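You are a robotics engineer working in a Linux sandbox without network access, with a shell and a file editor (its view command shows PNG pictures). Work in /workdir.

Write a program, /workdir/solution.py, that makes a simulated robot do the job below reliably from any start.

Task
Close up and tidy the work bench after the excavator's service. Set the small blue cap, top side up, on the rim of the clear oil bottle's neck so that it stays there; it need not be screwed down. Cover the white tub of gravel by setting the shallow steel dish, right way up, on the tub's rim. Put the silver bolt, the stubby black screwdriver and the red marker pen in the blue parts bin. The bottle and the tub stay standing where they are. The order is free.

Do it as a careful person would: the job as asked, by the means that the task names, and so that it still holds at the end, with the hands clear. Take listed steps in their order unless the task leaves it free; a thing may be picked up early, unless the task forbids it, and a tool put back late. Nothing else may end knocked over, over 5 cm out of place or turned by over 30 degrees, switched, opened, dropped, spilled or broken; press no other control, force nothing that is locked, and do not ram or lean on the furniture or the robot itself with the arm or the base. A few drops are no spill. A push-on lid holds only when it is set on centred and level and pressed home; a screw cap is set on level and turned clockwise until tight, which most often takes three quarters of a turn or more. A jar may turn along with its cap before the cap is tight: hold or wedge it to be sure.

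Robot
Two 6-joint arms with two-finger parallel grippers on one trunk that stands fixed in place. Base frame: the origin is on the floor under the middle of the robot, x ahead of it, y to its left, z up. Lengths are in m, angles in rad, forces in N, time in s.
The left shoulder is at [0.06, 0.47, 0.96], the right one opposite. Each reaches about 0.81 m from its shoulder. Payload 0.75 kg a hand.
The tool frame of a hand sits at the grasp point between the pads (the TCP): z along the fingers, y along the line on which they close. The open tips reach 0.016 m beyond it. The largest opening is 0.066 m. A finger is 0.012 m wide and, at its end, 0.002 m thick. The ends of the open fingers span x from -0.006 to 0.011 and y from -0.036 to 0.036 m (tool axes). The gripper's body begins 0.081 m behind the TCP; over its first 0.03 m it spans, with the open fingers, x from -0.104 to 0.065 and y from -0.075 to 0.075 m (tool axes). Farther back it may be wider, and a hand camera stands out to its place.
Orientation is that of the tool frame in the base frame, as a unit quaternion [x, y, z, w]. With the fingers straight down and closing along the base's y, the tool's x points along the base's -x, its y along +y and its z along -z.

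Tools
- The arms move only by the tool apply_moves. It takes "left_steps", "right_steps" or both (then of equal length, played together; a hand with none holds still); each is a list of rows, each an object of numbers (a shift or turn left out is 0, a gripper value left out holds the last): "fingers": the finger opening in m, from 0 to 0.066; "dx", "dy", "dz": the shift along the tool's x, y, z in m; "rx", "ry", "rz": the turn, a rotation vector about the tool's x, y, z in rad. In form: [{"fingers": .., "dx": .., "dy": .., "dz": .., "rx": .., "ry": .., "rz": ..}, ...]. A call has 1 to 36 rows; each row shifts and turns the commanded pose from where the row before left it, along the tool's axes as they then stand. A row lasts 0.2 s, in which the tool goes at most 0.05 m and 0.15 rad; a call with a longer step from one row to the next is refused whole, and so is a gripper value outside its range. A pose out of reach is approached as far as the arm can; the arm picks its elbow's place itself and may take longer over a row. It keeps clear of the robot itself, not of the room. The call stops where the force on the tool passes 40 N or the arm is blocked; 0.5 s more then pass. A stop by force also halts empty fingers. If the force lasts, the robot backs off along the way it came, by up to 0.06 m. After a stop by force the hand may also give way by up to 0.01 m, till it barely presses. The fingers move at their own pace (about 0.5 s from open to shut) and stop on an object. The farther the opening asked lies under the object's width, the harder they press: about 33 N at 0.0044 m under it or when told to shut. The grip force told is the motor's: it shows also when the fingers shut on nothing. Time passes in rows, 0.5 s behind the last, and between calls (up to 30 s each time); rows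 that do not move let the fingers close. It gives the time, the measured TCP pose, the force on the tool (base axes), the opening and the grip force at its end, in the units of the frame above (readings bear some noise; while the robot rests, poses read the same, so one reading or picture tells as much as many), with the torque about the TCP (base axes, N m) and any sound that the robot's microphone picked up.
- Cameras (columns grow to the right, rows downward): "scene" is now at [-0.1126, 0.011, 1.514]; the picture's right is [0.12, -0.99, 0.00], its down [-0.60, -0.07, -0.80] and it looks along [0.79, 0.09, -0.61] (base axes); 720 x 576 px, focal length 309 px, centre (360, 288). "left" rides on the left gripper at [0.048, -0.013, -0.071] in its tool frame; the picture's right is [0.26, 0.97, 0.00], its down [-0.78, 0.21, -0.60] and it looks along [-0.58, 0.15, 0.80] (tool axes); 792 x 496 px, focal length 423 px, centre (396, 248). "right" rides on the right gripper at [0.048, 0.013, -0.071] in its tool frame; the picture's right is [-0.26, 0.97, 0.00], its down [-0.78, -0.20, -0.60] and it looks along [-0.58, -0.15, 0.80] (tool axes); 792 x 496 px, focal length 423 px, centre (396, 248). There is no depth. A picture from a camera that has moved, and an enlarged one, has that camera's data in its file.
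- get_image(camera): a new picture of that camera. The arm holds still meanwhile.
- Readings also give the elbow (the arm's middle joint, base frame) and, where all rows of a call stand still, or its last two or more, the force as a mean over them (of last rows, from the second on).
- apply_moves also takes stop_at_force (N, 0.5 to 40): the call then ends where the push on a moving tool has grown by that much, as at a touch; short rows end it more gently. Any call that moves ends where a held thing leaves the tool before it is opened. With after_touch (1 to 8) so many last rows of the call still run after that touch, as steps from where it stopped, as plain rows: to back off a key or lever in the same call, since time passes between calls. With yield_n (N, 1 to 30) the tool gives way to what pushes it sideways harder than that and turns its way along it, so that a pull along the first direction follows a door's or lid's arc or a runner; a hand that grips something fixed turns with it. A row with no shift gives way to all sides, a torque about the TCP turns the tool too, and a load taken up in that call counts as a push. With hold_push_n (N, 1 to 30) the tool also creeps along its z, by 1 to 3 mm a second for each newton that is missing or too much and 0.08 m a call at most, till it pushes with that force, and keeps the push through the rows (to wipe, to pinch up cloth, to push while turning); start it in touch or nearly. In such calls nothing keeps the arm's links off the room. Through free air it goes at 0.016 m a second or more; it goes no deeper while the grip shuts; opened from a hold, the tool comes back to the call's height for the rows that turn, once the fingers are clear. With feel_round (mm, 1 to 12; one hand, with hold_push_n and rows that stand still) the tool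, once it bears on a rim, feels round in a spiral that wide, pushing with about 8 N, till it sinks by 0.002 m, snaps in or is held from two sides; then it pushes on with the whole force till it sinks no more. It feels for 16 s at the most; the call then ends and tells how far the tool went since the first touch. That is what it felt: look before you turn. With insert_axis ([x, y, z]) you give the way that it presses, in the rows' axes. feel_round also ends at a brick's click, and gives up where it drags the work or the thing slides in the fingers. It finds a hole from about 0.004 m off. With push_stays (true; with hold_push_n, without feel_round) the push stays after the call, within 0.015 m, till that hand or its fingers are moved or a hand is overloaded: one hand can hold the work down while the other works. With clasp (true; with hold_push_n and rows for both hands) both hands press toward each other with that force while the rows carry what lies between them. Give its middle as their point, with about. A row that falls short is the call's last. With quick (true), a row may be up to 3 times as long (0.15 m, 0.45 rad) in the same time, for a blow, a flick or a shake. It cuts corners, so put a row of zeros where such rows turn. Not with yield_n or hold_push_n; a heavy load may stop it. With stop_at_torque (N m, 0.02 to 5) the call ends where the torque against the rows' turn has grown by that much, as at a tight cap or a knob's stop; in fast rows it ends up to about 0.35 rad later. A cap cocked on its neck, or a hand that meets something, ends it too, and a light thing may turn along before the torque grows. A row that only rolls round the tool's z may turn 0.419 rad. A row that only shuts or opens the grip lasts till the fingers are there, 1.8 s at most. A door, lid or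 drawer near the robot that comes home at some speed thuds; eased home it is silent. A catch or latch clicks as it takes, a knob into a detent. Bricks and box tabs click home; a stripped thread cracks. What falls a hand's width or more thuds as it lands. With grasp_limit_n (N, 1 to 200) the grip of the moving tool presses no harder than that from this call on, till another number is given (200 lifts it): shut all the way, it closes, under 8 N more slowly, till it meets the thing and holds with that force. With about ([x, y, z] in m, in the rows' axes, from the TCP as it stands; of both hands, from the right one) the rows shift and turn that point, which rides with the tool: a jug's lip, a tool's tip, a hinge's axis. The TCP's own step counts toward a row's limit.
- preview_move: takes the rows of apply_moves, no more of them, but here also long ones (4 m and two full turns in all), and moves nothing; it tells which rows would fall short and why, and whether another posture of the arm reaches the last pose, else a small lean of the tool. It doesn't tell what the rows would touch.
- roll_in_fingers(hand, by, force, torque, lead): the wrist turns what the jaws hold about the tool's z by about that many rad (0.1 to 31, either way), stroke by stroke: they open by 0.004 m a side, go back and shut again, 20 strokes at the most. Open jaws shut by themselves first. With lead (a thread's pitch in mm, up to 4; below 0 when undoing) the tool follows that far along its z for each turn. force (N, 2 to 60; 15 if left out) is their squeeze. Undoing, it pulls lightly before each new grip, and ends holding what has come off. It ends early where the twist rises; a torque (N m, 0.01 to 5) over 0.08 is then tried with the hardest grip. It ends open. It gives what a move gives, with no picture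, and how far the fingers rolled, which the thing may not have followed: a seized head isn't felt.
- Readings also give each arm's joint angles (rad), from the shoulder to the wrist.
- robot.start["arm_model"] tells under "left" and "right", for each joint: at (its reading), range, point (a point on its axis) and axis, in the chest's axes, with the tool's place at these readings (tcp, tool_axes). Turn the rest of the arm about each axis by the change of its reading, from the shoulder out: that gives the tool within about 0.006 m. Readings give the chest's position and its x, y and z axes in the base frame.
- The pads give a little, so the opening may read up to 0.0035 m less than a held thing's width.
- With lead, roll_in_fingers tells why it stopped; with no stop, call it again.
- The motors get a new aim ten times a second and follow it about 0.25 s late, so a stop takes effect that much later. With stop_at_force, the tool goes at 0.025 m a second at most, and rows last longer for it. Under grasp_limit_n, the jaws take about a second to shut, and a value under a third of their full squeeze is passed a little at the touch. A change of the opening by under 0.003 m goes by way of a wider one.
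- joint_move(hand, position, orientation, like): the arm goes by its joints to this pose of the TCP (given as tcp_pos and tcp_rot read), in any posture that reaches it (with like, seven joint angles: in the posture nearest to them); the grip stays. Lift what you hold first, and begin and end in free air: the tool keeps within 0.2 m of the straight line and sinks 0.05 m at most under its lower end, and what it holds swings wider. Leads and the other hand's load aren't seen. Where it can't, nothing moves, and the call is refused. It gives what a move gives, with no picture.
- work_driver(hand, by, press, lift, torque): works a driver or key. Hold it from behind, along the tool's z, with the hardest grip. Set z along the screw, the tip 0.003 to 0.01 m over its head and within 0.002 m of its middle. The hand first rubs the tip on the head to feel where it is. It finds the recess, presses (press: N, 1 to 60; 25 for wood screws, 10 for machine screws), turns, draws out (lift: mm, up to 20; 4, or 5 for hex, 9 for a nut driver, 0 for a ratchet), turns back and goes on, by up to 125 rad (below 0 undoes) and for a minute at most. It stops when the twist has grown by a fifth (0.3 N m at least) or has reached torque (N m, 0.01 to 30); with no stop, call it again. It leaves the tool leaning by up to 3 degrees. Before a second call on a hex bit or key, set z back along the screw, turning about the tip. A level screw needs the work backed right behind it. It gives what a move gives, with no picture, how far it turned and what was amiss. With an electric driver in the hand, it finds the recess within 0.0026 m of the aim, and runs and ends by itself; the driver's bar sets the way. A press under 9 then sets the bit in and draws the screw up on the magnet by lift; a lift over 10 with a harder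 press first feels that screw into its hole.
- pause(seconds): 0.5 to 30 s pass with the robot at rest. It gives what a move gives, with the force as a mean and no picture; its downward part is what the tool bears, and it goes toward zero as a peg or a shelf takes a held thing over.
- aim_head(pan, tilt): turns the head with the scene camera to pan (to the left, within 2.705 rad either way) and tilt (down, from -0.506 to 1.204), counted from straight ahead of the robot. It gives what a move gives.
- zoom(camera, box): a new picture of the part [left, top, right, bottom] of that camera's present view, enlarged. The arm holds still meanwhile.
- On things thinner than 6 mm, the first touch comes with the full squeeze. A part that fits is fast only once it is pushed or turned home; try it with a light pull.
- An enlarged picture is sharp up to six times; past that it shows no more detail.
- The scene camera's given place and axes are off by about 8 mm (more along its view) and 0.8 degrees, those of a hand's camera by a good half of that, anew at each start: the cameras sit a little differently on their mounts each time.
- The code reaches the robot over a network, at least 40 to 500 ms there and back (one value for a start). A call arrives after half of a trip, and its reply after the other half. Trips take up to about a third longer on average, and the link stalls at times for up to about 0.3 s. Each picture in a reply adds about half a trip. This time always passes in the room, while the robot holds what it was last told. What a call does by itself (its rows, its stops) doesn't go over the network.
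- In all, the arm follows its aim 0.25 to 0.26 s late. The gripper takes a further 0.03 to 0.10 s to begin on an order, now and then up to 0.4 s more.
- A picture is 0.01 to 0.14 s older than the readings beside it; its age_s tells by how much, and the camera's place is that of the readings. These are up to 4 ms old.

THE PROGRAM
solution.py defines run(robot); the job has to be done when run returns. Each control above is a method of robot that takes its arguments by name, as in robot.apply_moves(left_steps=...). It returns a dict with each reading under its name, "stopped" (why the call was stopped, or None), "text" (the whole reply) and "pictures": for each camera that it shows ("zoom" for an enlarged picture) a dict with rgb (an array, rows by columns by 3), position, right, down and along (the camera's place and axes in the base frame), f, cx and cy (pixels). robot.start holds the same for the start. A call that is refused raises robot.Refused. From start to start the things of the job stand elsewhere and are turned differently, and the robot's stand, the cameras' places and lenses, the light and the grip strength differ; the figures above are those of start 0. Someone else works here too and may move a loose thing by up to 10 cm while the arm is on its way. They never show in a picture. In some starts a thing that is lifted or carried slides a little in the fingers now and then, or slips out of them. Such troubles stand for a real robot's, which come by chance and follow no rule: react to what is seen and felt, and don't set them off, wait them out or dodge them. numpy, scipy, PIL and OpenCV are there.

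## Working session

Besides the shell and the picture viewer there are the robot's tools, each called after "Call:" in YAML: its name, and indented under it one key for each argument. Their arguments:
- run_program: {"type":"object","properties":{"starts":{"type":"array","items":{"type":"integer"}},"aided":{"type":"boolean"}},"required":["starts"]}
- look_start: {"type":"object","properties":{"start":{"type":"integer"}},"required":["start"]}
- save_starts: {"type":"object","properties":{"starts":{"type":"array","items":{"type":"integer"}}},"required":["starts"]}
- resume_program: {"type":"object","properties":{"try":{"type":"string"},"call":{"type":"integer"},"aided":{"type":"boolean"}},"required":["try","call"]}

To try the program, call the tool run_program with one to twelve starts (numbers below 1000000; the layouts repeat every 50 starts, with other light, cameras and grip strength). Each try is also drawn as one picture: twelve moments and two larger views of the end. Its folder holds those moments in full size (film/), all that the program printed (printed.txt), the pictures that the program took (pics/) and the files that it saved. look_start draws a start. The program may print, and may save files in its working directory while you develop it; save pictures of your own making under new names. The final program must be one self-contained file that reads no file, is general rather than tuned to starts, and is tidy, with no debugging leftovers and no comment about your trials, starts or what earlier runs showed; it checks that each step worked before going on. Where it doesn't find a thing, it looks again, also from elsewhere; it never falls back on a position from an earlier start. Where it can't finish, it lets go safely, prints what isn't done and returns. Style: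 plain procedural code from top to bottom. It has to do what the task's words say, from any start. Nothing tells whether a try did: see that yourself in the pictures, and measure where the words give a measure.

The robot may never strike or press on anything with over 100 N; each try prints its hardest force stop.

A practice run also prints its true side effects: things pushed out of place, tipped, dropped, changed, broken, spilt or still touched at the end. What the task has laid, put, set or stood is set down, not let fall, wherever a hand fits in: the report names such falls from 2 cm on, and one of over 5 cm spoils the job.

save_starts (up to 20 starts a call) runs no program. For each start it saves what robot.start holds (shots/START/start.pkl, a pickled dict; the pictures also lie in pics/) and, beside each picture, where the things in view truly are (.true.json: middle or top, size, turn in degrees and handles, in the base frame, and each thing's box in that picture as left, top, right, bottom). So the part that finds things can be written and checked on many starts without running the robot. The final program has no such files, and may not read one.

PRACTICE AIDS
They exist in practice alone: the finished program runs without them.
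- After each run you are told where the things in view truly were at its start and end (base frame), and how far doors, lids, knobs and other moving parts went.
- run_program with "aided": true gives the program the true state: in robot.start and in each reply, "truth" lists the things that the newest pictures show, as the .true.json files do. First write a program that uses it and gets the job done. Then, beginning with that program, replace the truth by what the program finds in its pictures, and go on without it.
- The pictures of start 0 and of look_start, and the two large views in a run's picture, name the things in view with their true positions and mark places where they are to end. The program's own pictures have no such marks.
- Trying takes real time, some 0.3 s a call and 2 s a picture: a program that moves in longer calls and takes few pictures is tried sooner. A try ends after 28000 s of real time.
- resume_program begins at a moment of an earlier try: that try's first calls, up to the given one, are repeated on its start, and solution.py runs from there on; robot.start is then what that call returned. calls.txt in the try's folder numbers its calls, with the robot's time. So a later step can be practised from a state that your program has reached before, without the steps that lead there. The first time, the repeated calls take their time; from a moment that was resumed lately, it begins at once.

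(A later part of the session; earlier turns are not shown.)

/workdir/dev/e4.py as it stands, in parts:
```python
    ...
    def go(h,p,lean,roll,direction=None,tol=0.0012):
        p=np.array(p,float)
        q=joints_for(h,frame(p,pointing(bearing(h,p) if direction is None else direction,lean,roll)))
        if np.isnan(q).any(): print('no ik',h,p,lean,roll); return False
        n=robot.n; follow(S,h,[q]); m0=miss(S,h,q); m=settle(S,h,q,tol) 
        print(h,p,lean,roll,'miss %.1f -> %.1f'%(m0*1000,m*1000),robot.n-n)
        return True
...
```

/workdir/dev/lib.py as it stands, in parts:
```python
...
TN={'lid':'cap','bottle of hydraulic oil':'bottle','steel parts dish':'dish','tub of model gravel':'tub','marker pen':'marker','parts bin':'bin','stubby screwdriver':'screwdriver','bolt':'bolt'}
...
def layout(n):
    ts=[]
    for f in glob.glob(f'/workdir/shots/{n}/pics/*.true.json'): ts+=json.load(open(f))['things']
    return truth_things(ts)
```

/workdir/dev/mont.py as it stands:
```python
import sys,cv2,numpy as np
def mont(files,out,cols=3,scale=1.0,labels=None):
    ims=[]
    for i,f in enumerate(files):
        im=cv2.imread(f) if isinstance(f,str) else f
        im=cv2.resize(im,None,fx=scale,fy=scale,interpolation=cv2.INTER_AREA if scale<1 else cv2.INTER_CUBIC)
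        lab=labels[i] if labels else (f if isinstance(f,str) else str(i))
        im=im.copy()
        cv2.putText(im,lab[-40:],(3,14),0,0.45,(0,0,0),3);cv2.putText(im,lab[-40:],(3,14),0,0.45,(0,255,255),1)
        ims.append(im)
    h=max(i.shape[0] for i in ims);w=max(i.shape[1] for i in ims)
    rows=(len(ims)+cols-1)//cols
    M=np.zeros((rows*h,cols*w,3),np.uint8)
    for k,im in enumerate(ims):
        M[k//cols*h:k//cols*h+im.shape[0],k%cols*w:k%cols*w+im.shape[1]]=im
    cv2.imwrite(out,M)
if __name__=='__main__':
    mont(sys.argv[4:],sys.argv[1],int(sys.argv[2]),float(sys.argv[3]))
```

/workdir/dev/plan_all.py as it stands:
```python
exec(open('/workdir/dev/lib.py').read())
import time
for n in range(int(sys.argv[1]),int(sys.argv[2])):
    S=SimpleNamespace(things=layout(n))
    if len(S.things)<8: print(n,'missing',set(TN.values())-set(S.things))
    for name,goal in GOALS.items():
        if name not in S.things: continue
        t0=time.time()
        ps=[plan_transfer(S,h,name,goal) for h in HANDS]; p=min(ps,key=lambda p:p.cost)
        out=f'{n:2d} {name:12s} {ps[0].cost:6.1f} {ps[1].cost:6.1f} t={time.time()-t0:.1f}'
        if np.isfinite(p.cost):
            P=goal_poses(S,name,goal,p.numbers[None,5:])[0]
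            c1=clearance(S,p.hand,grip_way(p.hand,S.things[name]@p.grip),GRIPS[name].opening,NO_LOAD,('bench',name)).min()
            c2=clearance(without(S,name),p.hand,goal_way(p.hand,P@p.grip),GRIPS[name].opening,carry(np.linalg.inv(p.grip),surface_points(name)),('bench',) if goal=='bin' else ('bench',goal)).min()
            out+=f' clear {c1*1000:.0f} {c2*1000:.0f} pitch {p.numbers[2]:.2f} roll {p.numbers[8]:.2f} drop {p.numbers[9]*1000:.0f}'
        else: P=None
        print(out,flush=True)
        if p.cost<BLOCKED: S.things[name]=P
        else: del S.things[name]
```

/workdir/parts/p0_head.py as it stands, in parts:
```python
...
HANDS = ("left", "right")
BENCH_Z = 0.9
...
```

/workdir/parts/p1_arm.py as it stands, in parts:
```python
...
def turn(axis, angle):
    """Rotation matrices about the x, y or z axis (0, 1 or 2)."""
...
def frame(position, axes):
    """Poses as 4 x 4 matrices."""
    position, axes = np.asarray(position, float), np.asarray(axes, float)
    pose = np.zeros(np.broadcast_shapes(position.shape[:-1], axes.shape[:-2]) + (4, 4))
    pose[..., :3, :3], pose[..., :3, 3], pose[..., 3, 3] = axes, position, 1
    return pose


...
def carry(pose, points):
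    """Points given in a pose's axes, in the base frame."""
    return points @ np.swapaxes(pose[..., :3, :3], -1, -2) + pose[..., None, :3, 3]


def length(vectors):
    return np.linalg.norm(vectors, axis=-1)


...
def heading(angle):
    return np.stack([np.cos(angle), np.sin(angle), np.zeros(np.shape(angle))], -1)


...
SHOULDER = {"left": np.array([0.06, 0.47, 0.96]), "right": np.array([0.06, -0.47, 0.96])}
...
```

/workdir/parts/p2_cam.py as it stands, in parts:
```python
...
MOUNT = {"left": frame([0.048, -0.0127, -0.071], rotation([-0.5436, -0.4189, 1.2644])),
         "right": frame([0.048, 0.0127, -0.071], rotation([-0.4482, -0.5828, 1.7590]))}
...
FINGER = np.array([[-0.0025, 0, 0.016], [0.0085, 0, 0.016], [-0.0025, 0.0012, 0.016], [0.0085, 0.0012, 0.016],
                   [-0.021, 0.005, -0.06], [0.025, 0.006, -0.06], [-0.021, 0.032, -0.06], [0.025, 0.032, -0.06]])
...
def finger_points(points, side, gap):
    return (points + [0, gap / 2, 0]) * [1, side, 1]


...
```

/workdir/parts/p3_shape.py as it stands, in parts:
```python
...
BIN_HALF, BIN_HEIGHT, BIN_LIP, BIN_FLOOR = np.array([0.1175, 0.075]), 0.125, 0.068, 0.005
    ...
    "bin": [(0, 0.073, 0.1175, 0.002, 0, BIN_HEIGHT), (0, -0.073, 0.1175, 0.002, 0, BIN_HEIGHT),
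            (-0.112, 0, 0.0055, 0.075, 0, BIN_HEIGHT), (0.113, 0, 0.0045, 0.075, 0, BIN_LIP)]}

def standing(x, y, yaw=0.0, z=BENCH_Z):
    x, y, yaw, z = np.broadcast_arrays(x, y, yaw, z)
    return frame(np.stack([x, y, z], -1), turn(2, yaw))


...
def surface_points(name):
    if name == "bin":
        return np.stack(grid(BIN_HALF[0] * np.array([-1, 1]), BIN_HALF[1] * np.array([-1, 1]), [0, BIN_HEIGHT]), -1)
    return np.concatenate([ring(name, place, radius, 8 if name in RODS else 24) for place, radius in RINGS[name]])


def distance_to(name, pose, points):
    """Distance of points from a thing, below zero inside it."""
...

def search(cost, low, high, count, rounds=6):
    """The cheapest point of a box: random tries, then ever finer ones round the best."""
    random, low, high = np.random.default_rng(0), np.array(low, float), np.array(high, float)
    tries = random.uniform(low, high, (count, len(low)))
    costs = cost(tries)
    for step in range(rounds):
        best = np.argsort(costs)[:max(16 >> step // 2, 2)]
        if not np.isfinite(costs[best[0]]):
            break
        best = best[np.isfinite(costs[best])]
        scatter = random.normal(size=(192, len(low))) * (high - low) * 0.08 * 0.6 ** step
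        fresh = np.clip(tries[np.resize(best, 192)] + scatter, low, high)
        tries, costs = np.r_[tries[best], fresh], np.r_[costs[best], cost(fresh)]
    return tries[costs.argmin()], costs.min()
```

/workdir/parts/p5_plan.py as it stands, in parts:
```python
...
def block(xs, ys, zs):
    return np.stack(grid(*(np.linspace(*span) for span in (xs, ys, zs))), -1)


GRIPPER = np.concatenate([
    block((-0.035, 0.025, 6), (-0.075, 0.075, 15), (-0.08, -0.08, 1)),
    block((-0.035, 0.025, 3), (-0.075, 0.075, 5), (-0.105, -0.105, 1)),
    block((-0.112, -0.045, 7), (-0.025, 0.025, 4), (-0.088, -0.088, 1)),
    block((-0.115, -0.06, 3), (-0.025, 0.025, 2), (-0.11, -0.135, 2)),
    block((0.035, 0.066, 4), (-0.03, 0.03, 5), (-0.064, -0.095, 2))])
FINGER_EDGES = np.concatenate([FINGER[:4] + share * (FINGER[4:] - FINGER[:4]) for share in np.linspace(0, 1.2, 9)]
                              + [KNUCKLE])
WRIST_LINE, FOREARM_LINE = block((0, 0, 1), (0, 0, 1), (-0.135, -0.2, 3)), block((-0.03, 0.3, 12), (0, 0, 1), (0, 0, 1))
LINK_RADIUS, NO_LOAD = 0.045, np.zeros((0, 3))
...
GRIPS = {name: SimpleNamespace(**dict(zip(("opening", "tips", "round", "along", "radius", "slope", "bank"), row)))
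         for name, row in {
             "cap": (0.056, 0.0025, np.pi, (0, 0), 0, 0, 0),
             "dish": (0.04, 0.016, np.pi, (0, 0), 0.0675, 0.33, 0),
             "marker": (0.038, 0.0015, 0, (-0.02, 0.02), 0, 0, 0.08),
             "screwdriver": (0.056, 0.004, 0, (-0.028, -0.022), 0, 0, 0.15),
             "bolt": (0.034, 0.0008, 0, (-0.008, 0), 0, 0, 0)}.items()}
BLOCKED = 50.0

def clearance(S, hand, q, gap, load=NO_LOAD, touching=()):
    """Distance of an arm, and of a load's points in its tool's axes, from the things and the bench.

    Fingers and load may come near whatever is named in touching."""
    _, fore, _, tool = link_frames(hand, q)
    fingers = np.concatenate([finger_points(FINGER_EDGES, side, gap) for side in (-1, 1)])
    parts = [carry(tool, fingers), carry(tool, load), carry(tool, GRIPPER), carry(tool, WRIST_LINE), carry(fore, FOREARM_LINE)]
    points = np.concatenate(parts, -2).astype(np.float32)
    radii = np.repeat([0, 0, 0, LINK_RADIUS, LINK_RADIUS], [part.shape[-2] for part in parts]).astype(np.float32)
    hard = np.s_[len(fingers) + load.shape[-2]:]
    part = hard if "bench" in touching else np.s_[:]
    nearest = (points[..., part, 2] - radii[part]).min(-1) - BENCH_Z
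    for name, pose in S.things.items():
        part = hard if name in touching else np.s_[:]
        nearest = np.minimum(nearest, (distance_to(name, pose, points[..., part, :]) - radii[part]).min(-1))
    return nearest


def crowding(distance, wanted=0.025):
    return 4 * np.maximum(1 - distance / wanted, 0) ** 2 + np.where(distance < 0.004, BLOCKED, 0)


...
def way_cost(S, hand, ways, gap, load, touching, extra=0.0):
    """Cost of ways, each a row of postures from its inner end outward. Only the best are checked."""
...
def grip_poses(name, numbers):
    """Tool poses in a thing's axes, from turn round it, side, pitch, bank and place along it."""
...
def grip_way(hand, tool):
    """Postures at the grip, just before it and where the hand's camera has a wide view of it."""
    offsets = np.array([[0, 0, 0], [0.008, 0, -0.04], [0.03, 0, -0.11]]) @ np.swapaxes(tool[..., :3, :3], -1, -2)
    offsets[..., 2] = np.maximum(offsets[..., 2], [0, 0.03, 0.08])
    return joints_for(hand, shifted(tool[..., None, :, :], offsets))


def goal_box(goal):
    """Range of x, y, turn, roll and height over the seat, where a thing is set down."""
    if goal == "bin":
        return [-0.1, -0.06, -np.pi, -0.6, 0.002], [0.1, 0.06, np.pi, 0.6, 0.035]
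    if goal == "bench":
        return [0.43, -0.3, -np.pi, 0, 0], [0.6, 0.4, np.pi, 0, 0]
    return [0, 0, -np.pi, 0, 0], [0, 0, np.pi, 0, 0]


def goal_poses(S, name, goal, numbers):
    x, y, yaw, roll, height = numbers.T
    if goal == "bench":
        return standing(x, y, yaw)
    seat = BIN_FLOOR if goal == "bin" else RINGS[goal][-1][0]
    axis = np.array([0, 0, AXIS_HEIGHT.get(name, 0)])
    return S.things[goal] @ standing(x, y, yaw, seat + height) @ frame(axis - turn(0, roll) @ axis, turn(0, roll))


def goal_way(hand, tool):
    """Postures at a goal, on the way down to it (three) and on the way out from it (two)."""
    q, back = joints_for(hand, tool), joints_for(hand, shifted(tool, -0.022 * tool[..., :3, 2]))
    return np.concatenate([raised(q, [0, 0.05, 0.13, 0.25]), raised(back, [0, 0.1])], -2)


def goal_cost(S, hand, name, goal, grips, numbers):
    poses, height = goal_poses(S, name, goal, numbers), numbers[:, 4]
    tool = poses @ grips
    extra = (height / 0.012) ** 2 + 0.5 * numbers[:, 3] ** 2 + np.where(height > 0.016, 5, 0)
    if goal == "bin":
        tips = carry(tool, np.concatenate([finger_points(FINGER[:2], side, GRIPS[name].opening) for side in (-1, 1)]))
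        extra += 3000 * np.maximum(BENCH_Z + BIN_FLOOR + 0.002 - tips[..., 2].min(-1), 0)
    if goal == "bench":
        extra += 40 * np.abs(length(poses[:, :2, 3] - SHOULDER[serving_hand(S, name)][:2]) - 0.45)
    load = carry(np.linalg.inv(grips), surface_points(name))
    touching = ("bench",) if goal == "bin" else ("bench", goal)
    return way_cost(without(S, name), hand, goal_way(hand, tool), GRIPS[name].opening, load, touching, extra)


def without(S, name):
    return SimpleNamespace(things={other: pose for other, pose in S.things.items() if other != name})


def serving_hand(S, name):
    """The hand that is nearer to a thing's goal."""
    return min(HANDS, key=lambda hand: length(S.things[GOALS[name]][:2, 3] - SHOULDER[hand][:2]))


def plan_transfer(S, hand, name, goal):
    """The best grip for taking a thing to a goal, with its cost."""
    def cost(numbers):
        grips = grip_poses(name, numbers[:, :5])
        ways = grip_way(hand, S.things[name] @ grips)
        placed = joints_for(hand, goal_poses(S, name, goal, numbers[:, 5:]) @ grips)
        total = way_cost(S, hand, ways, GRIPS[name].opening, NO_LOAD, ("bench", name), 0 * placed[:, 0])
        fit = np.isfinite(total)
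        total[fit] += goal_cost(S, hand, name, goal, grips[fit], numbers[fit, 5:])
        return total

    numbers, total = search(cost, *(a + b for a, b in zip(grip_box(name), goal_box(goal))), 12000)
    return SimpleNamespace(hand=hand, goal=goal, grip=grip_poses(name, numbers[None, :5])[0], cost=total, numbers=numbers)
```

View /workdir/view/m.png

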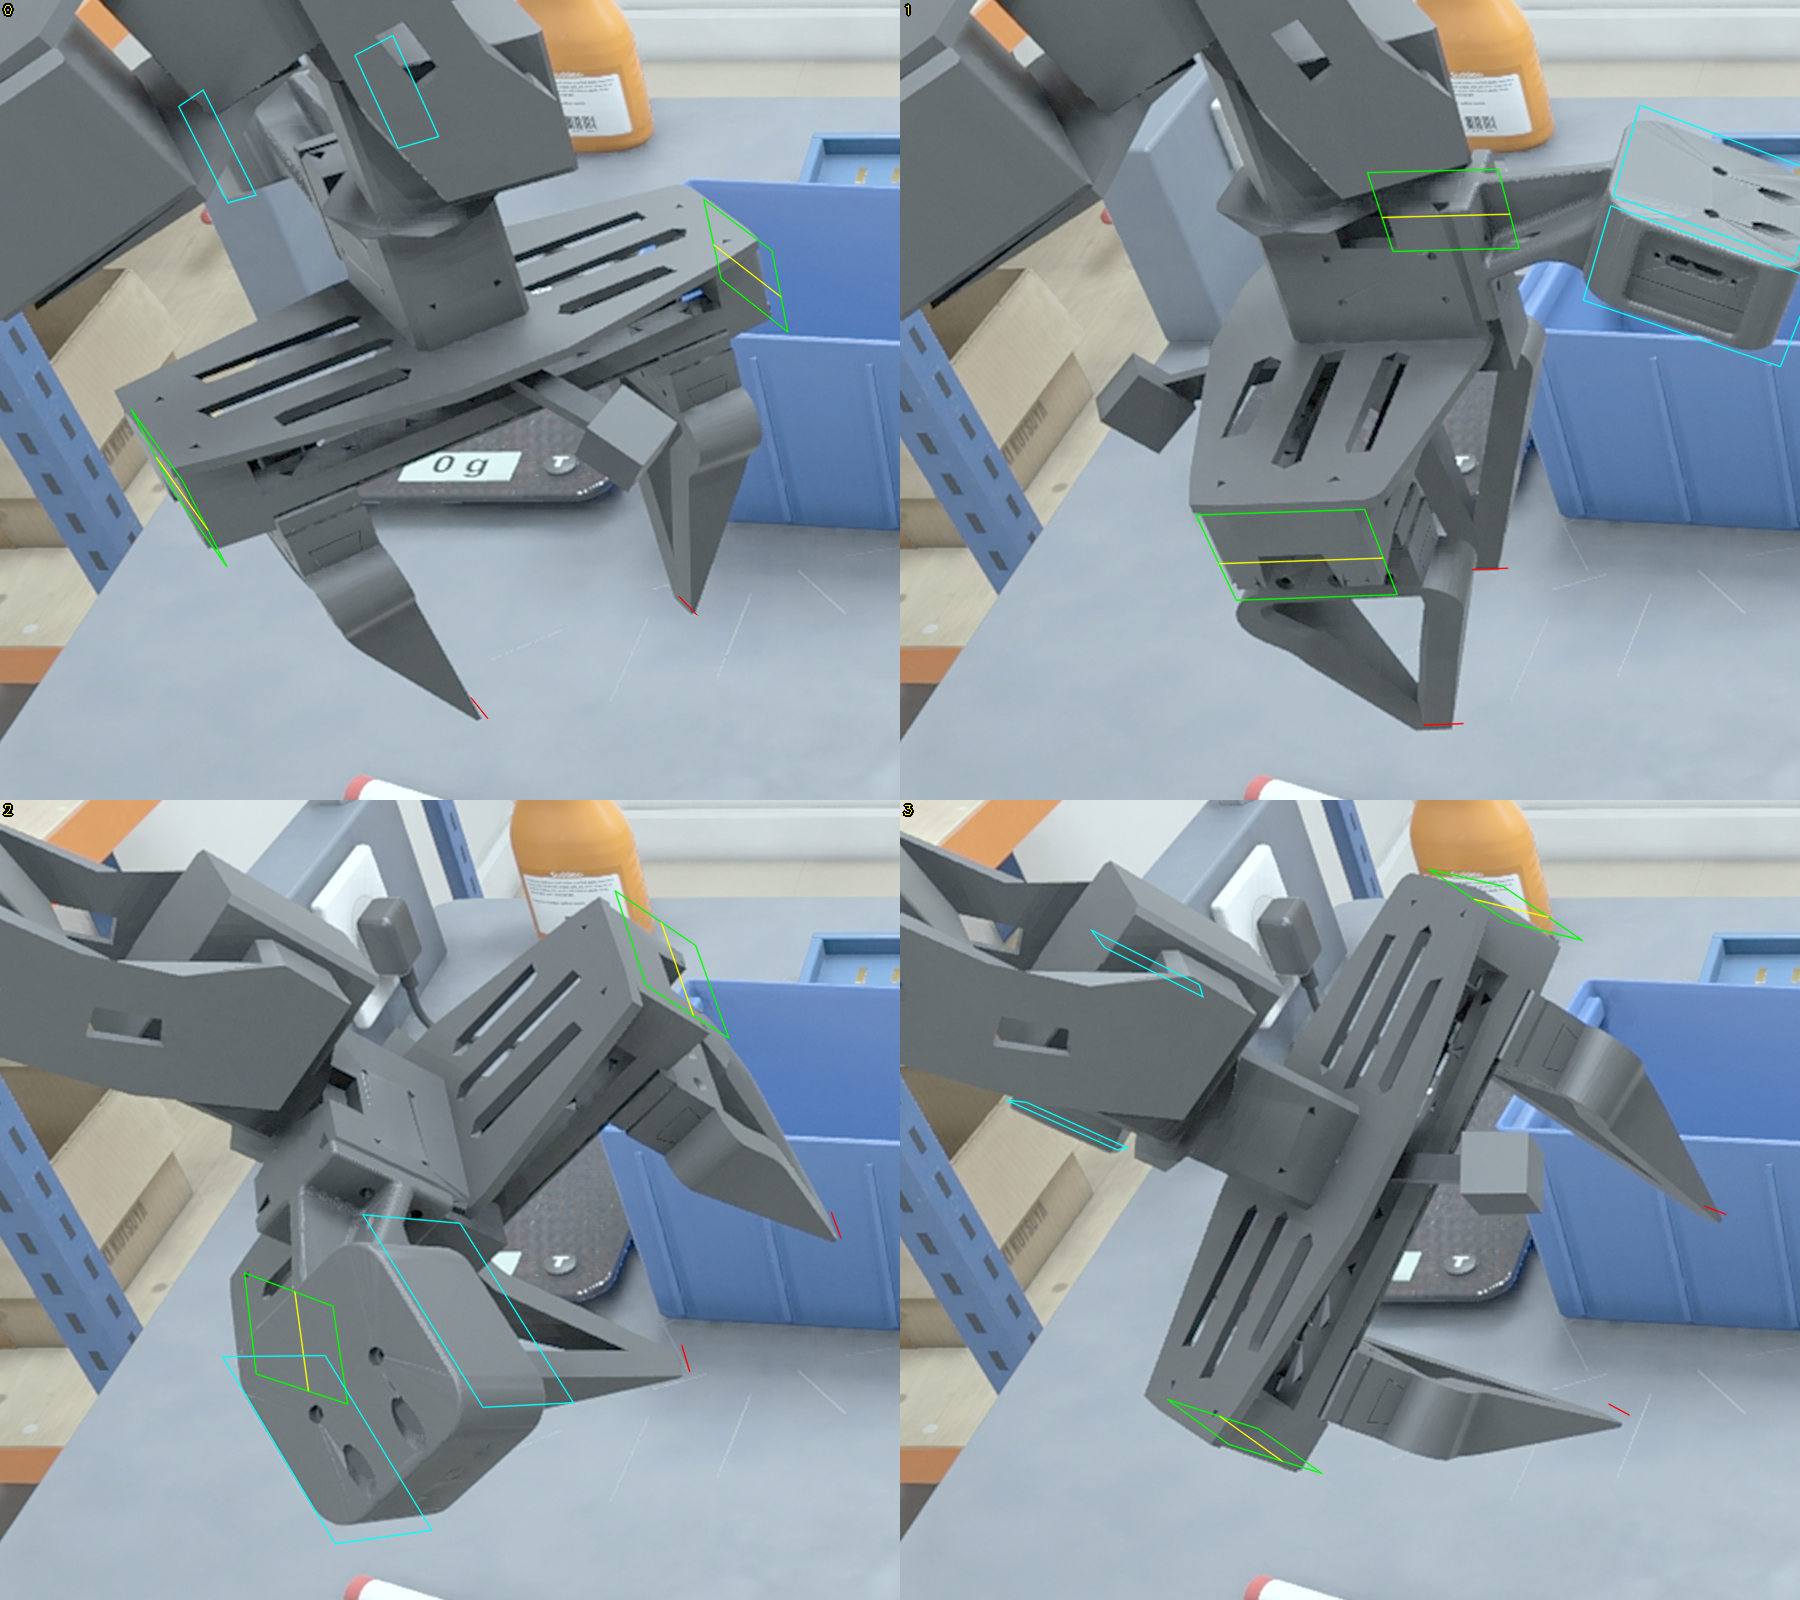

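```bash
cd /workdir; python3 - <<'E'
s=open('parts/p5_plan.py').read()
a=s.index('GRIPPER = '); b=s.index('FINGER_EDGES')
s=s[:a]+'''GRIPPER = np.concatenate([
    block((-0.018, 0.018, 4), (-0.075, 0.075, 15), (-0.076, -0.076, 1)),
    block((-0.024, 0.024, 3), (-0.075, 0.075, 7), (-0.098, -0.098, 1)),
    block((-0.047, 0, 5), (-0.024, 0.024, 4), (0, 0, 1)) @ turn(1, 0.436).T + [-0.061, 0, -0.114],
    block((-0.115, -0.045, 3), (-0.024, 0.024, 3), (-0.118, -0.118, 1)),
    block((0.035, 0.065, 4), (-0.025, 0.025, 5), (-0.068, -0.088, 2))])
'''+s[b:]
s=s.replace('''+ np.where(distance < 0.004, BLOCKED, 0)''','''+ 8000 * np.maximum(0.005 - distance, 0)''').replace('BLOCKED = 50.0','BLOCKED = 30.0')
s=s.replace('''    return way_cost(without(S, name), hand''','''    return way_cost(surroundings(S, name, goal), hand''')
s=s.replace('''def without(S, name):
    return SimpleNamespace(things={other: pose for other, pose in S.things.items() if other != name})
''','''def surroundings(S, name, goal):
    """The things that a load must keep clear of on its way down to its goal."""
    return SimpleNamespace(things={"round the bin" if other == goal == "bin" else other: pose
                                   for other, pose in S.things.items() if other != name})
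''')
open('parts/p5_plan.py','w').write(s)
s=open('parts/p3_shape.py').read()
s=s.replace('''(0.113, 0, 0.0045, 0.075, 0, BIN_LIP)]}''','''(0.113, 0, 0.0045, 0.075, 0, BIN_LIP)],
    "round the bin": [(0, 0.121, 0.07, 0, 0.05, BIN_HEIGHT), (0, -0.121, 0.07, 0, 0.05, BIN_HEIGHT),
                      (-0.157, 0, 0, 0.075, 0.05, BIN_HEIGHT), (0.158, 0, 0, 0.075, 0.05, BIN_LIP)]}''').replace('0.121, 0.07,','0.121, 0.1175,')
open('parts/p3_shape.py','w').write(s)
E
sed -i 's/without(S,name)/surroundings(S,name,goal)/' dev/plan_all.py
(OMP_NUM_THREADS=1 python3 dev/plan_all.py 0 20 > /tmp/a.txt 2>&1 &  OMP_NUM_THREADS=1 python3 dev/plan_all.py 20 40 > /tmp/b.txt 2>&1; wait); cat /tmp/a.txt /tmp/b.txt | awk '($3>5 && $4>5) || /missing/'
```

```text
 0 marker         19.0    inf t=2.3 clear 6 4 pitch -0.53 roll 0.31 drop 8
 0 screwdriver    56.0    inf t=1.4 clear 0 6 pitch 0.08 roll 0.05 drop 26
 0 bolt            6.1  464.9 t=2.2 clear 5 6 pitch -0.11 roll -0.23 drop 13
 1 marker         11.6    inf t=1.7 clear 21 13 pitch -0.03 roll 0.23 drop 28
 1 screwdriver    12.1  465.5 t=2.3 clear 21 7 pitch 0.05 roll -0.03 drop 26
 1 bolt            inf  601.7 t=0.7 clear -16 -42 pitch 0.48 roll 0.60 drop 29
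 2 marker        123.9    inf t=1.6 clear 12 -8 pitch -0.77 roll -0.00 drop 24
 2 screwdriver    70.1    inf t=1.0 clear 30 -1 pitch -0.63 roll 0.44 drop 26
 2 bolt           71.4    inf t=0.7 clear 25 -1 pitch -0.74 roll -0.07 drop 34
 3 marker         11.9    inf t=1.6 clear 32 10 pitch 0.02 roll 0.15 drop 28
 3 bolt            9.9  343.7 t=1.9 clear 58 6 pitch -0.10 roll 0.26 drop 18
 4 marker         10.5    inf t=1.7 clear 25 6 pitch -0.03 roll 0.20 drop 22
 4 screwdriver     5.4    inf t=1.8 clear 10 6 pitch -0.00 roll 0.23 drop 14
 5 marker         10.9    inf t=1.7 clear 15 6 pitch -0.03 roll 0.12 drop 21
 5 screwdriver     7.6    inf t=1.3 clear 5 5 pitch -0.59 roll -0.12 drop 15
 5 bolt            5.7    inf t=1.5 clear 16 6 pitch -0.43 roll -0.25 drop 12
 6 marker         10.4    inf t=1.6 clear 18 7 pitch -0.03 roll -0.00 drop 21
 6 bolt           11.0    inf t=1.4 clear 67 12 pitch -0.20 roll 0.30 drop 25
 7 marker         11.4    inf t=1.6 clear 55 9 pitch -0.05 roll -0.12 drop 26
 7 screwdriver    12.1  430.4 t=1.9 clear 55 10 pitch -0.05 roll -0.08 drop 28
 7 bolt          488.5    inf t=0.6 clear -34 -11 pitch 0.83 roll -0.11 drop 32
 8 marker         11.5    inf t=1.6 clear 17 9 pitch -0.09 roll -0.12 drop 25
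 8 screwdriver    10.8    inf t=1.6 clear 56 7 pitch -0.11 roll -0.25 drop 22
 8 bolt            9.2    inf t=1.5 clear 42 13 pitch -0.02 roll 0.03 drop 21
 9 marker         13.0    inf t=1.7 clear 68 6 pitch -0.00 roll -0.09 drop 28
 9 screwdriver    26.2  302.3 t=2.3 clear 6 4 pitch -0.06 roll -0.15 drop 30
 9 bolt            inf  259.4 t=0.8 clear 29 -23 pitch 0.64 roll 0.04 drop 35
11 marker         11.7    inf t=1.5 clear 8 8 pitch 0.05 roll 0.08 drop 21
11 bolt           13.4    inf t=1.6 clear 59 7 pitch -0.36 roll -0.02 drop 29
12 marker         10.3    inf t=1.5 clear 27 8 pitch 0.01 roll 0.19 drop 22
12 screwdriver    12.3    inf t=1.8 clear 28 15 pitch -0.25 roll 0.10 drop 30
12 bolt           12.9    inf t=1.4 clear 21 10 pitch -0.42 roll 0.41 drop 28
13 marker         17.1    inf t=1.8 clear 7 6 pitch 0.22 roll -0.12 drop 32
13 screwdriver    18.8  368.5 t=1.8 clear 26 5 pitch -0.17 roll -0.15 drop 35
13 bolt           10.9    inf t=1.4 clear 22 5 pitch -0.05 roll 0.16 drop 21
14 marker         12.1    inf t=1.5 clear 7 7 pitch -0.05 roll 0.03 drop 21
14 bolt           10.7    inf t=1.4 clear 17 8 pitch -0.32 roll -0.34 drop 21
15 marker         10.2    inf t=1.9 clear 53 7 pitch 0.01 roll 0.10 drop 20
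15 screwdriver    10.9  372.6 t=2.0 clear 13 5 pitch -0.21 roll 0.18 drop 18
15 bolt          146.6  487.1 t=1.5 clear -1 -4 pitch -0.79 roll -0.29 drop 25
16 marker         11.7    inf t=2.0 clear 61 12 pitch -0.09 roll 0.22 drop 28
16 bolt            8.7    inf t=1.6 clear 61 10 pitch -0.03 roll 0.05 drop 18
16 dish            inf    inf t=0.1
17 marker         11.5    inf t=1.8 clear 68 9 pitch -0.00 roll 0.30 drop 25
17 screwdriver    15.1    inf t=1.8 clear 55 5 pitch -0.19 roll 0.01 drop 33
17 bolt           65.5    inf t=1.2 clear 33 -1 pitch -0.65 roll 0.30 drop 26
18 marker         12.6    inf t=2.0 clear 19 8 pitch -0.06 roll -0.13 drop 25
18 screwdriver    11.1    inf t=1.7 clear 24 9 pitch -0.11 roll -0.03 drop 25
18 bolt           13.4    inf t=1.6 clear 12 7 pitch -0.26 roll -0.21 drop 26
19 marker         11.5    inf t=2.0 clear 57 7 pitch -0.20 roll 0.27 drop 24
19 screwdriver     5.2    inf t=1.5 clear 7 13 pitch -0.32 roll -0.23 drop 15
19 bolt           58.4    inf t=1.7 clear 0 7 pitch -0.10 roll 0.34 drop 32
20 marker         12.0    inf t=2.2 clear 36 8 pitch 0.00 roll 0.18 drop 26
20 bolt           12.6    inf t=1.6 clear 21 12 pitch -0.34 roll -0.26 drop 29
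21 marker         10.0    inf t=1.6 clear 30 7 pitch -0.16 roll -0.03 drop 20
21 screwdriver    13.2    inf t=1.8 clear 6 12 pitch -0.03 roll 0.20 drop 24
21 bolt          183.8    inf t=0.6 clear -2 -8 pitch 0.85 roll -0.14 drop 35
22 bolt            9.7    inf t=1.6 clear 21 9 pitch -0.09 roll 0.29 drop 20
23 marker         10.7    inf t=1.5 clear 34 7 pitch -0.01 roll 0.15 drop 22
23 bolt           13.1    inf t=1.4 clear 66 7 pitch -0.18 roll -0.10 drop 29
24 screwdriver    16.0  332.0 t=2.2 clear 8 6 pitch -0.68 roll -0.46 drop 22
25 screwdriver     9.5    inf t=1.0 clear 18 15 pitch -0.17 roll 0.02 drop 21
25 dish            inf    inf t=0.1
26 marker          9.8    inf t=1.8 clear 19 7 pitch 0.03 roll 0.05 drop 18
26 bolt           28.4   78.3 t=2.5 clear 42 2 pitch -0.56 roll -0.12 drop 6
27 marker         12.1    inf t=1.6 clear 8 6 pitch -0.34 roll 0.24 drop 18
27 screwdriver    55.8    inf t=1.4 clear 0 10 pitch 0.05 roll -0.14 drop 27
28 screwdriver    14.1    inf t=1.2 clear 19 6 pitch 0.09 roll -0.14 drop 30
28 bolt           46.1    inf t=0.7 clear 18 2 pitch -0.81 roll -0.23 drop 35
28 dish            inf    inf t=0.1
29 bolt           12.1    inf t=1.6 clear 61 15 pitch -0.30 roll 0.49 drop 28
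30 marker         12.9    inf t=1.5 clear 42 5 pitch -0.23 roll 0.24 drop 27
30 screwdriver     6.0    inf t=1.6 clear 8 7 pitch -0.35 roll -0.21 drop 15
30 bolt           11.5    inf t=1.4 clear 68 7 pitch -0.11 roll 0.31 drop 25
30 dish            inf    inf t=0.1
31 marker         11.4    inf t=1.6 clear 36 5 pitch 0.07 roll 0.09 drop 24
31 screwdriver    10.6    inf t=1.7 clear 38 11 pitch -0.14 roll -0.29 drop 24
31 bolt            8.6    inf t=1.5 clear 53 11 pitch -0.18 roll -0.11 drop 18
32 marker         13.5    inf t=1.6 clear 8 7 pitch -0.07 roll 0.17 drop 21
32 screwdriver    12.9    inf t=1.7 clear 59 9 pitch 0.07 roll 0.09 drop 30
32 bolt            inf    inf t=0.1
32 dish            inf    inf t=0.1
33 marker         15.2    inf t=1.6 clear 48 6 pitch -0.30 roll 0.15 drop 33
33 screwdriver    15.6    inf t=1.2 clear 9 5 pitch -0.16 roll 0.27 drop 25
33 bolt            inf    inf t=0.1
34 bolt           29.4    inf t=1.4 clear 2 9 pitch -0.14 roll 0.05 drop 12
35 marker         12.7    inf t=1.7 clear 24 12 pitch 0.05 roll 0.22 drop 30
36 marker         13.2    inf t=1.8 clear 44 8 pitch -0.18 roll 0.04 drop 30
36 screwdriver    12.2    inf t=1.4 clear 22 11 pitch -0.12 roll 0.35 drop 28
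36 bolt           37.6    inf t=1.4 clear 50 3 pitch -0.23 roll 0.45 drop 33
37 marker         54.6    inf t=1.8 clear 0 7 pitch -0.04 roll -0.02 drop 22
37 screwdriver    76.6  378.3 t=1.7 clear -2 5 pitch -0.68 roll 0.31 drop 31
38 marker         11.2    inf t=1.7 clear 37 7 pitch -0.44 roll -0.58 drop 20
38 screwdriver    14.0    inf t=1.6 clear 19 5 pitch 0.02 roll -0.14 drop 28
38 bolt           56.0    inf t=1.3 clear 45 1 pitch -0.52 roll 0.18 drop 35
39 marker         11.9    inf t=1.7 clear 28 7 pitch -0.03 roll 0.19 drop 26
39 bolt           13.8    inf t=1.5 clear 10 12 pitch -0.30 roll -0.26 drop 29
```

```bash
cd /workdir; python3 - <<'E'
s=open('parts/p3_shape.py').read()
s=s[:s.index('def search')]+'''def search(cost, low, high, count, chains=32, rounds=4):
    """The cheapest point of a box: the best of some random tries are bettered step by step."""
    random, low, high = np.random.default_rng(0), np.array(low, float), np.array(high, float)
    tries = random.uniform(low, high, (count, len(low)))
    costs, stride = cost(tries), 0.12
    brood = 6
    while chains > 1 and np.isfinite(costs.min()):
        best = np.argsort(costs)[:min(chains, np.isfinite(costs).sum())]
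        tries, costs = tries[best], costs[best]
        for _ in range(rounds):
            shape = (len(tries), brood, len(low))
            steps = random.normal(size=shape) * (random.random(shape) < 0.6) * random.uniform(0.2, 1, shape[:2] + (1,))
            fresh = np.clip(tries[:, None] + steps * stride * (high - low), low, high)
            fresh_costs = cost(fresh.reshape(-1, len(low))).reshape(shape[:2])
            pick = np.arange(len(tries)), fresh_costs.argmin(1)
            better = fresh_costs[pick] < costs
            tries[better], costs[better] = fresh[pick][better], fresh_costs[pick][better]
        chains, brood, stride = chains // 2, 2 * brood, 0.6 * stride
    return tries[costs.argmin()], costs.min()


'''
open('parts/p3_shape.py','w').write(s)
s=open('parts/p5_plan.py').read()
s=s.replace("+ np.where(height > 0.016, 5, 0)","+ 1200 * np.maximum(height - 0.014, 0)")
s=s.replace(''',
    block((0.035, 0.065, 4), (-0.025, 0.025, 5), (-0.068, -0.088, 2))])''','''])
CAMERA_BODY = {hand: block((-0.012, 0.016, 4), (-0.01, 0.01, 3), (0.002, -0.016, 2)) + MOUNT[hand][:3, 3] for hand in HANDS}''')
s=s.replace("carry(tool, GRIPPER), carry(tool, WRIST_LINE)","carry(tool, np.r_[GRIPPER, CAMERA_BODY[hand]]),\n             carry(tool, WRIST_LINE)")
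s=s.replace("8000 * np.maximum(0.005 - distance, 0)","5000 * np.clip(0.005 - distance, 0, 0.005) + 800 * np.maximum(-distance, 0)")
s=s.replace("4 * np.maximum(1 - distance / wanted, 0) ** 2","4 * np.clip(1 - distance / wanted, 0, 1) ** 2")
open('parts/p5_plan.py','w').write(s)
E
(OMP_NUM_THREADS=1 python3 dev/plan_all.py 0 10 > /tmp/a.txt 2>&1 &  OMP_NUM_THREADS=1 python3 dev/plan_all.py 10 20 > /tmp/b.txt 2>&1; wait); cat /tmp/a.txt /tmp/b.txt | awk '($3>4 && $4>4) || /missing/'
```

```text
 0 marker          4.8    inf t=4.5 clear 6 11 pitch -0.30 roll -0.48 drop 9
 0 screwdriver    31.4    inf t=4.3 clear 0 10 pitch -0.01 roll 0.08 drop 12
 0 bolt            4.2   72.2 t=4.0 clear 5 14 pitch -0.12 roll 0.00 drop 10
 1 bolt            inf  107.6 t=1.0 clear -9 -48 pitch -0.39 roll -0.60 drop 10
 2 marker         40.1    inf t=3.2 clear 30 -9 pitch -0.54 roll -0.47 drop 9
 2 screwdriver    38.0    inf t=2.4 clear 30 -5 pitch -0.71 roll -0.15 drop 8
 2 bolt           38.6    inf t=2.0 clear 30 -6 pitch -0.70 roll -0.08 drop 14
 5 screwdriver     6.8    inf t=3.7 clear 6 7 pitch -0.69 roll -0.17 drop 10
 5 bolt            4.8    inf t=3.1 clear 17 7 pitch -0.43 roll -0.01 drop 8
 7 bolt           94.2    inf t=2.2 clear -33 -9 pitch 0.82 roll -0.03 drop 10
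 9 bolt            inf   56.2 t=2.5 clear 42 -30 pitch 0.55 roll 0.01 drop 14
11 bolt            9.6    inf t=3.3 clear 50 9 pitch -0.49 roll -0.36 drop 18
12 bolt            4.1    inf t=3.7 clear 20 6 pitch -0.42 roll -0.27 drop 11
13 marker         31.6    inf t=4.4 clear 0 8 pitch -0.16 roll -0.26 drop 9
15 bolt           68.2  102.0 t=4.0 clear -2 -5 pitch -0.79 roll -0.09 drop 10
16 dish            inf    inf t=0.1
17 bolt           33.5    inf t=3.3 clear 27 -1 pitch -0.74 roll 0.30 drop 14
18 bolt            4.4    inf t=3.6 clear 11 7 pitch -0.23 roll -0.29 drop 9
19 bolt           32.7    inf t=3.3 clear 0 6 pitch -0.12 roll -0.23 drop 11
```

```bash
cd /workdir; python3 - <<'E'
s=open('parts/p5_plan.py').read()
a=s.index('def goal_box'); b=s.index('def goal_way')
s=s[:a]+'''def goal_box(goal):
    """Range of x, y, turn, roll, tilt and gap over the seat, where a thing is set down."""
    if goal == "bin":
        return [-0.1, -0.06, -np.pi, -0.6, -0.8, 0.002], [0.1, 0.06, np.pi, 0.6, 0.8, 0.04]
    if goal == "bench":
        return [0.3, -0.55, -np.pi, 0, 0, 0], [0.66, 0.45, np.pi, 0, 0, 0]
    return [0, 0, -np.pi, 0, 0, 0], [0, 0, np.pi, 0, 0, 0]


def seat_height(goal):
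    return BENCH_Z + {"bench": 0, "bin": BIN_FLOOR}.get(goal) if goal in ("bench", "bin") else BENCH_Z + RINGS[goal][-1][0]


def goal_poses(S, name, goal, numbers):
    x, y, yaw, roll, tilt, gap = numbers.T
    axes = turn(1, tilt) @ turn(0, roll)
    lowest = (surface_points(name) @ axes[:, 2].T).min(0)
    poses = standing(x, y, yaw, 0) @ frame([0, 0, 0], axes)
    if goal != "bench":
        poses = S.things[goal] @ poses
    poses[:, 2, 3] = seat_height(goal) + gap - lowest
    return poses


'''+s[b:]
a=s.index('def goal_cost'); b=s.index('def surroundings')
s=s[:a]+'''def fall_height(name, goal, poses):
    """How far a thing's middle sinks when it is let go."""
    middle = np.array([[np.mean(GRIPS[name].along), 0, AXIS_HEIGHT.get(name, 0)]])
    return carry(poses, middle)[..., 0, 2] - middle[0, 2] - seat_height(goal)


def goal_cost(S, hand, name, goal, grips, numbers):
    poses = goal_poses(S, name, goal, numbers)
    tool, fall = poses @ grips, fall_height(name, goal, poses)
    extra = (fall / 0.014) ** 2 + 300 * np.maximum(fall - 0.014, 0) + 3000 * np.maximum(fall - 0.04, 0)
    extra += 0.5 * numbers[:, 3] ** 2 + numbers[:, 4] ** 2
    if goal == "bin":
        tips = np.concatenate([finger_points(FINGER[:2], side, GRIPS[name].opening) for side in (-1, 1)])
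        extra += 3000 * np.maximum(seat_height(goal) + 0.002 - carry(tool, tips)[..., 2].min(-1), 0)
    if goal == "bench":
        room = bare_room(S, poses[:, :3, 3]) - length(surface_points(name)[:, :2]).max()
        distance = length(poses[:, :2, 3] - SHOULDER[serving_hand(S, name)][:2])
        extra += crowding(room, 0.05) + 40 * np.maximum(distance - 0.5, 0)
    load = carry(np.linalg.inv(grips), surface_points(name))
    touching = ("bench",) if goal == "bin" else ("bench", goal)
    return way_cost(surroundings(S, name, goal), hand, goal_way(hand, tool), GRIPS[name].opening, load, touching, extra)


'''+s[b:]
s=s.replace('''    return SimpleNamespace(hand=hand, goal=goal, grip=grip_poses(name, numbers[None, :5])[0], cost=total, numbers=numbers)
''','''    return SimpleNamespace(hand=hand, goal=goal, cost=total, grip=grip_poses(name, numbers[None, :5])[0], numbers=numbers,
                           target=goal_poses(S, name, goal, numbers[None, 5:])[0])


def choose_transfer(S, name):
    """Straight to the goal if that goes well, or else by way of a free spot on the bench."""
    goal, server = GOALS[name], serving_hand(S, name)
    hands = sorted(HANDS, key=lambda hand: hand != server)
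    options = []
    for hand in hands:
        plan = plan_transfer(S, hand, name, goal)
        options.append((plan.cost, plan))
        if plan.cost < 5 and (goal == "bin" or plan.cost < 1.5):
            break
    if min(cost for cost, _ in options) > 8:
        plan = min((plan_transfer(S, hand, name, "bench") for hand in hands), key=lambda option: option.cost)
        if plan.cost < BLOCKED:
            later = SimpleNamespace(things={**S.things, name: plan.target})
            options.append((3 + 0.5 * plan.cost + min(plan_transfer(later, server, name, goal).cost, BLOCKED / 2), plan))
    return min(options, key=lambda option: option[0])[1]
''')
s=s.replace('"screwdriver": (0.056, 0.004, 0, (-0.028, -0.022), 0, 0, 0.15)','"screwdriver": (0.054, 0.003, 0, (-0.028, -0.018), 0, 0, 0.22)')
s=s.replace('(-0.008, 0), 0, 0, 0)','(-0.008, 0.002), 0, 0, 0)')
s=s.replace("5000 * np.clip(0.005 - distance, 0, 0.005)","8000 * np.clip(0.005 - distance, 0, 0.005)").replace('BLOCKED = 30.0','BLOCKED = 35.0')
open('parts/p5_plan.py','w').write(s)
E
cat > dev/plan_all.py <<'E'
exec(open('/workdir/dev/lib.py').read())
import time
def bare_room(S,p):
    d=np.minimum(p[:,0]-S.edge,0.72-p[:,0])
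    for n,T in S.things.items(): d=np.minimum(d,distance_to('round the bin' if 0 else n,T,p+[0,0,0.001]))
    loc=(p-S.things['bin'][:3,3])@S.things['bin'][:3,:3]
    return np.where((np.abs(loc[:,:2])<BIN_HALF).all(1),-0.01,d)
for n in (range(int(sys.argv[1]),int(sys.argv[2])) if len(sys.argv)==3 else map(int,sys.argv[1:])):
    S=SimpleNamespace(things=layout(n))
    S.edge=np.clip(min(T[0,3] for T in S.things.values())-0.04,0.26,0.41)
    if len(S.things)<8: print(n,'missing',set(TN.values())-set(S.things))
    for name in GOALS:
      if name not in S.things: continue
      for leg in range(3):
        t0=time.time()
        p=choose_transfer(S,name); goal=p.goal
        out=f'{n:2d} {name:12s} {p.cost:6.1f} {p.hand:5s} {goal:6s} t={time.time()-t0:.1f}'
        if np.isfinite(p.cost):
            P=p.target
            c1=clearance(S,p.hand,grip_way(p.hand,S.things[name]@p.grip),GRIPS[name].opening,NO_LOAD,('bench',name)).min()
            c2=clearance(surroundings(S,name,goal),p.hand,goal_way(p.hand,P@p.grip),GRIPS[name].opening,carry(np.linalg.inv(p.grip),surface_points(name)),('bench',) if goal=='bin' else ('bench',goal)).min()
            out+=f' clear {c1*1000:.0f} {c2*1000:.0f} pitch {p.numbers[2]:.2f} roll {p.numbers[8]:.2f} tilt {p.numbers[9]:.2f} gap {p.numbers[10]*1000:.0f} fall {fall_height(name,goal,P)*1000:.0f} {P[:2,3]}'
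        print(out,flush=True)
        if p.cost<BLOCKED: S.things[name]=P
        else: del S.things[name]; break
        if goal!='bench': break
E
(OMP_NUM_THREADS=1 python3 dev/plan_all.py 0 20 > /tmp/a.txt 2>&1 &  OMP_NUM_THREADS=1 python3 dev/plan_all.py 20 40 > /tmp/b.txt 2>&1; wait); cat /tmp/a.txt /tmp/b.txt | awk '($3>5) || /missing|bench|rror|inf/'
```

```text
 0 marker          5.7 left  bin    t=4.0 clear 5 9 pitch -0.36 roll 0.28 tilt -0.12 gap 6 fall 13 [0.4692 0.254 ]
 0 screwdriver     7.3 left  bin    t=3.0 clear 6 6 pitch 0.15 roll -0.17 tilt -0.21 gap 16 fall 17 [0.4422 0.2759]
 1 bolt            2.4 right bench  t=7.9 clear 18 36 pitch 0.06 roll 0.00 tilt 0.00 gap 0 fall 2 [0.3666 0.0274]
 2 marker          0.1 left  bench  t=9.7 clear 69 48 pitch 0.02 roll 0.00 tilt 0.00 gap 0 fall 0 [0.5349 0.4206]
 2 marker          0.0 left  bench  t=9.5 clear 68 31 pitch -0.00 roll 0.00 tilt 0.00 gap 0 fall 0 [0.4661 0.2133]
 2 marker          0.0 left  bench  t=9.8 clear 27 86 pitch -0.00 roll 0.00 tilt 0.00 gap 0 fall 0 [0.5156 0.4432]
 2 screwdriver     0.0 left  bench  t=12.7 clear 35 29 pitch -0.04 roll 0.00 tilt 0.00 gap 0 fall 0 [0.4428 0.2029]
 2 screwdriver     0.0 left  bench  t=8.7 clear 25 27 pitch -0.02 roll 0.00 tilt 0.00 gap 0 fall 0 [0.4465 0.3314]
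 2 screwdriver     0.0 left  bench  t=8.3 clear 26 27 pitch 0.00 roll 0.00 tilt 0.00 gap 0 fall 0 [0.4421 0.1916]
 2 bolt            1.3 right bench  t=11.9 clear 44 37 pitch -0.55 roll 0.00 tilt 0.00 gap 0 fall 2 [0.4086 0.1116]
 2 bolt            0.1 left  bench  t=11.9 clear 55 35 pitch 0.01 roll 0.00 tilt 0.00 gap 0 fall 2 [0.4542 0.3352]
 2 bolt            0.1 left  bench  t=8.7 clear 47 29 pitch -0.03 roll 0.00 tilt 0.00 gap 0 fall 2 [0.5477 0.36  ]
 7 bolt            0.1 right bench  t=13.0 clear 47 61 pitch -0.18 roll 0.00 tilt 0.00 gap 0 fall 2 [0.338  0.0545]
 9 bolt            3.0 right bench  t=9.8 clear 36 23 pitch -0.24 roll 0.00 tilt 0.00 gap 0 fall 2 [0.3582 0.0129]
 9 bolt            1.5 left  bench  t=14.4 clear 10 90 pitch 0.05 roll 0.00 tilt 0.00 gap 0 fall 2 [0.4793 0.4446]
13 marker          1.9 left  bench  t=11.4 clear 11 61 pitch 0.31 roll 0.00 tilt 0.00 gap 0 fall 0 [0.4048 0.45  ]
15 bolt           52.5 left  bin    t=11.8 clear -1 9 pitch -0.78 roll -0.42 tilt 0.52 gap 2 fall 16 [0.5135 0.3045]
16 dish            5.9 left  bench  t=7.4 clear 44 35 pitch -0.04 roll 0.00 tilt 0.00 gap 0 fall 0 [0.4414 0.0308]
19 bolt           50.1 left  bin    t=7.2 clear 0 5 pitch -0.07 roll -0.01 tilt 0.08 gap 18 fall 19 [0.4617 0.2896]
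21 bolt            3.3 right bench  t=9.6 clear 9 34 pitch -0.62 roll 0.00 tilt 0.00 gap 0 fall 2 [0.4152 0.1181]
25 dish            1.8 left  bench  t=7.0 clear 28 32 pitch -0.28 roll 0.00 tilt 0.00 gap 0 fall 0 [ 0.4375 -0.1151]
27 screwdriver    46.7 left  bin    t=6.5 clear 0 10 pitch 0.17 roll 0.24 tilt 0.28 gap 7 fall 13 [0.4357 0.2338]
28 bolt           10.6 left  bin    t=11.8 clear 16 7 pitch -0.84 roll -0.50 tilt 0.31 gap 11 fall 19 [0.7105 0.297 ]
28 dish            8.7 left  bench  t=6.5 clear 25 22 pitch -0.38 roll 0.00 tilt 0.00 gap 0 fall 0 [0.4985 0.005 ]
30 dish            5.9 left  bench  t=8.1 clear 59 28 pitch -0.04 roll 0.00 tilt 0.00 gap 0 fall 0 [ 0.4788 -0.0117]
32 bolt            9.3 right bench  t=3.3 clear 5 54 pitch -0.22 roll 0.00 tilt 0.00 gap 0 fall 2 [0.4328 0.0159]
32 bolt            2.7 right bench  t=7.2 clear 36 36 pitch -0.66 roll 0.00 tilt 0.00 gap 0 fall 2 [0.4518 0.1198]
32 dish            7.8 left  bench  t=6.8 clear 24 32 pitch -0.62 roll 0.00 tilt 0.00 gap 0 fall 0 [0.4928 0.0134]
33 bolt            3.6 right bench  t=6.9 clear 24 41 pitch -0.61 roll 0.00 tilt 0.00 gap 0 fall 2 [0.4619 0.0942]
33 bolt            6.1 right bench  t=9.7 clear 39 25 pitch -0.63 roll 0.00 tilt 0.00 gap 0 fall 2 [0.4614 0.0065]
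33 bolt            9.5 right bench  t=3.9 clear 21 23 pitch 0.59 roll 0.00 tilt 0.00 gap 0 fall 2 [ 0.4428 -0.0548]
34 bolt           26.2 left  bench  t=14.0 clear 2 24 pitch -0.12 roll 0.00 tilt 0.00 gap 0 fall 2 [0.4051 0.158 ]
36 marker          5.1 left  bin    t=3.7 clear 45 7 pitch -0.47 roll -0.41 tilt -0.00 gap 17 fall 17 [0.6812 0.3069]
36 bolt            0.1 left  bench  t=11.1 clear 62 29 pitch -0.09 roll 0.00 tilt 0.00 gap 0 fall 2 [0.4675 0.45  ]
36 bolt            6.0 left  bin    t=3.5 clear 35 5 pitch -0.32 roll -0.40 tilt -0.04 gap 13 fall 16 [0.717  0.3409]
37 marker         46.4 left  bin    t=9.1 clear 0 11 pitch -0.20 roll -0.34 tilt 0.08 gap 4 fall 9 [0.5654 0.2213]
37 screwdriver     9.1 right bench  t=14.0 clear 9 27 pitch -0.20 roll 0.00 tilt 0.00 gap 0 fall 0 [ 0.4313 -0.028 ]
38 bolt            0.5 left  bench  t=13.2 clear 49 33 pitch -0.36 roll 0.00 tilt 0.00 gap 0 fall 2 [0.5285 0.4462]
38 bolt           10.0 left  bin    t=10.0 clear 40 5 pitch -0.45 roll -0.53 tilt 0.27 gap 18 fall 24 [0.7123 0.384 ]
```

```bash
cd /workdir; cat >> dev/lib.py <<'E'
def plot_layout(things,extra=None,sc=600):
    im=np.full((int(.65*sc),int(1.3*sc),3),255,'u1')
    px=lambda p:np.int32(np.c_[(0.68-p[:,1])*sc,(0.88-p[:,0])*sc])
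    for h in HANDS:
        for r in (0.5,0.587,0.7): cv2.polylines(im,[px(heading(np.linspace(-1.6,1.6,60))*r+SHOULDER[h])],False,(220,220,220))
    for n,T in things.items():
        X,Y=np.meshgrid(np.arange(im.shape[1]),np.arange(im.shape[0]))
        P=np.stack([0.88-Y/sc,0.68-X/sc,0*X+T[2,3]+0.001],-1)
        im[distance_to(n,T,P)<=0.0005]=dict(bin=(200,0,0),marker=(0,0,255),screwdriver=(0,0,0),bolt=(0,150,0),cap=(255,100,0),dish=(150,150,150),tub=(200,220,200),bottle=(0,160,255))[n]
        if n=='bin': cv2.polylines(im,[px(carry(T,np.array([[.113,-.07,0],[.113,.07,0]])))],False,(255,200,100),5)
    return im
E
python3 - <<'E'
exec(open('/workdir/dev/lib.py').read())
ns=[2,15,19,27,34,37,32,33,9,28,16,13]
mont([plot_layout(layout(n),sc=480) for n in ns],'view/m.png',3,1,[str(n) for n in ns])
E
```

```text
(no output)
```

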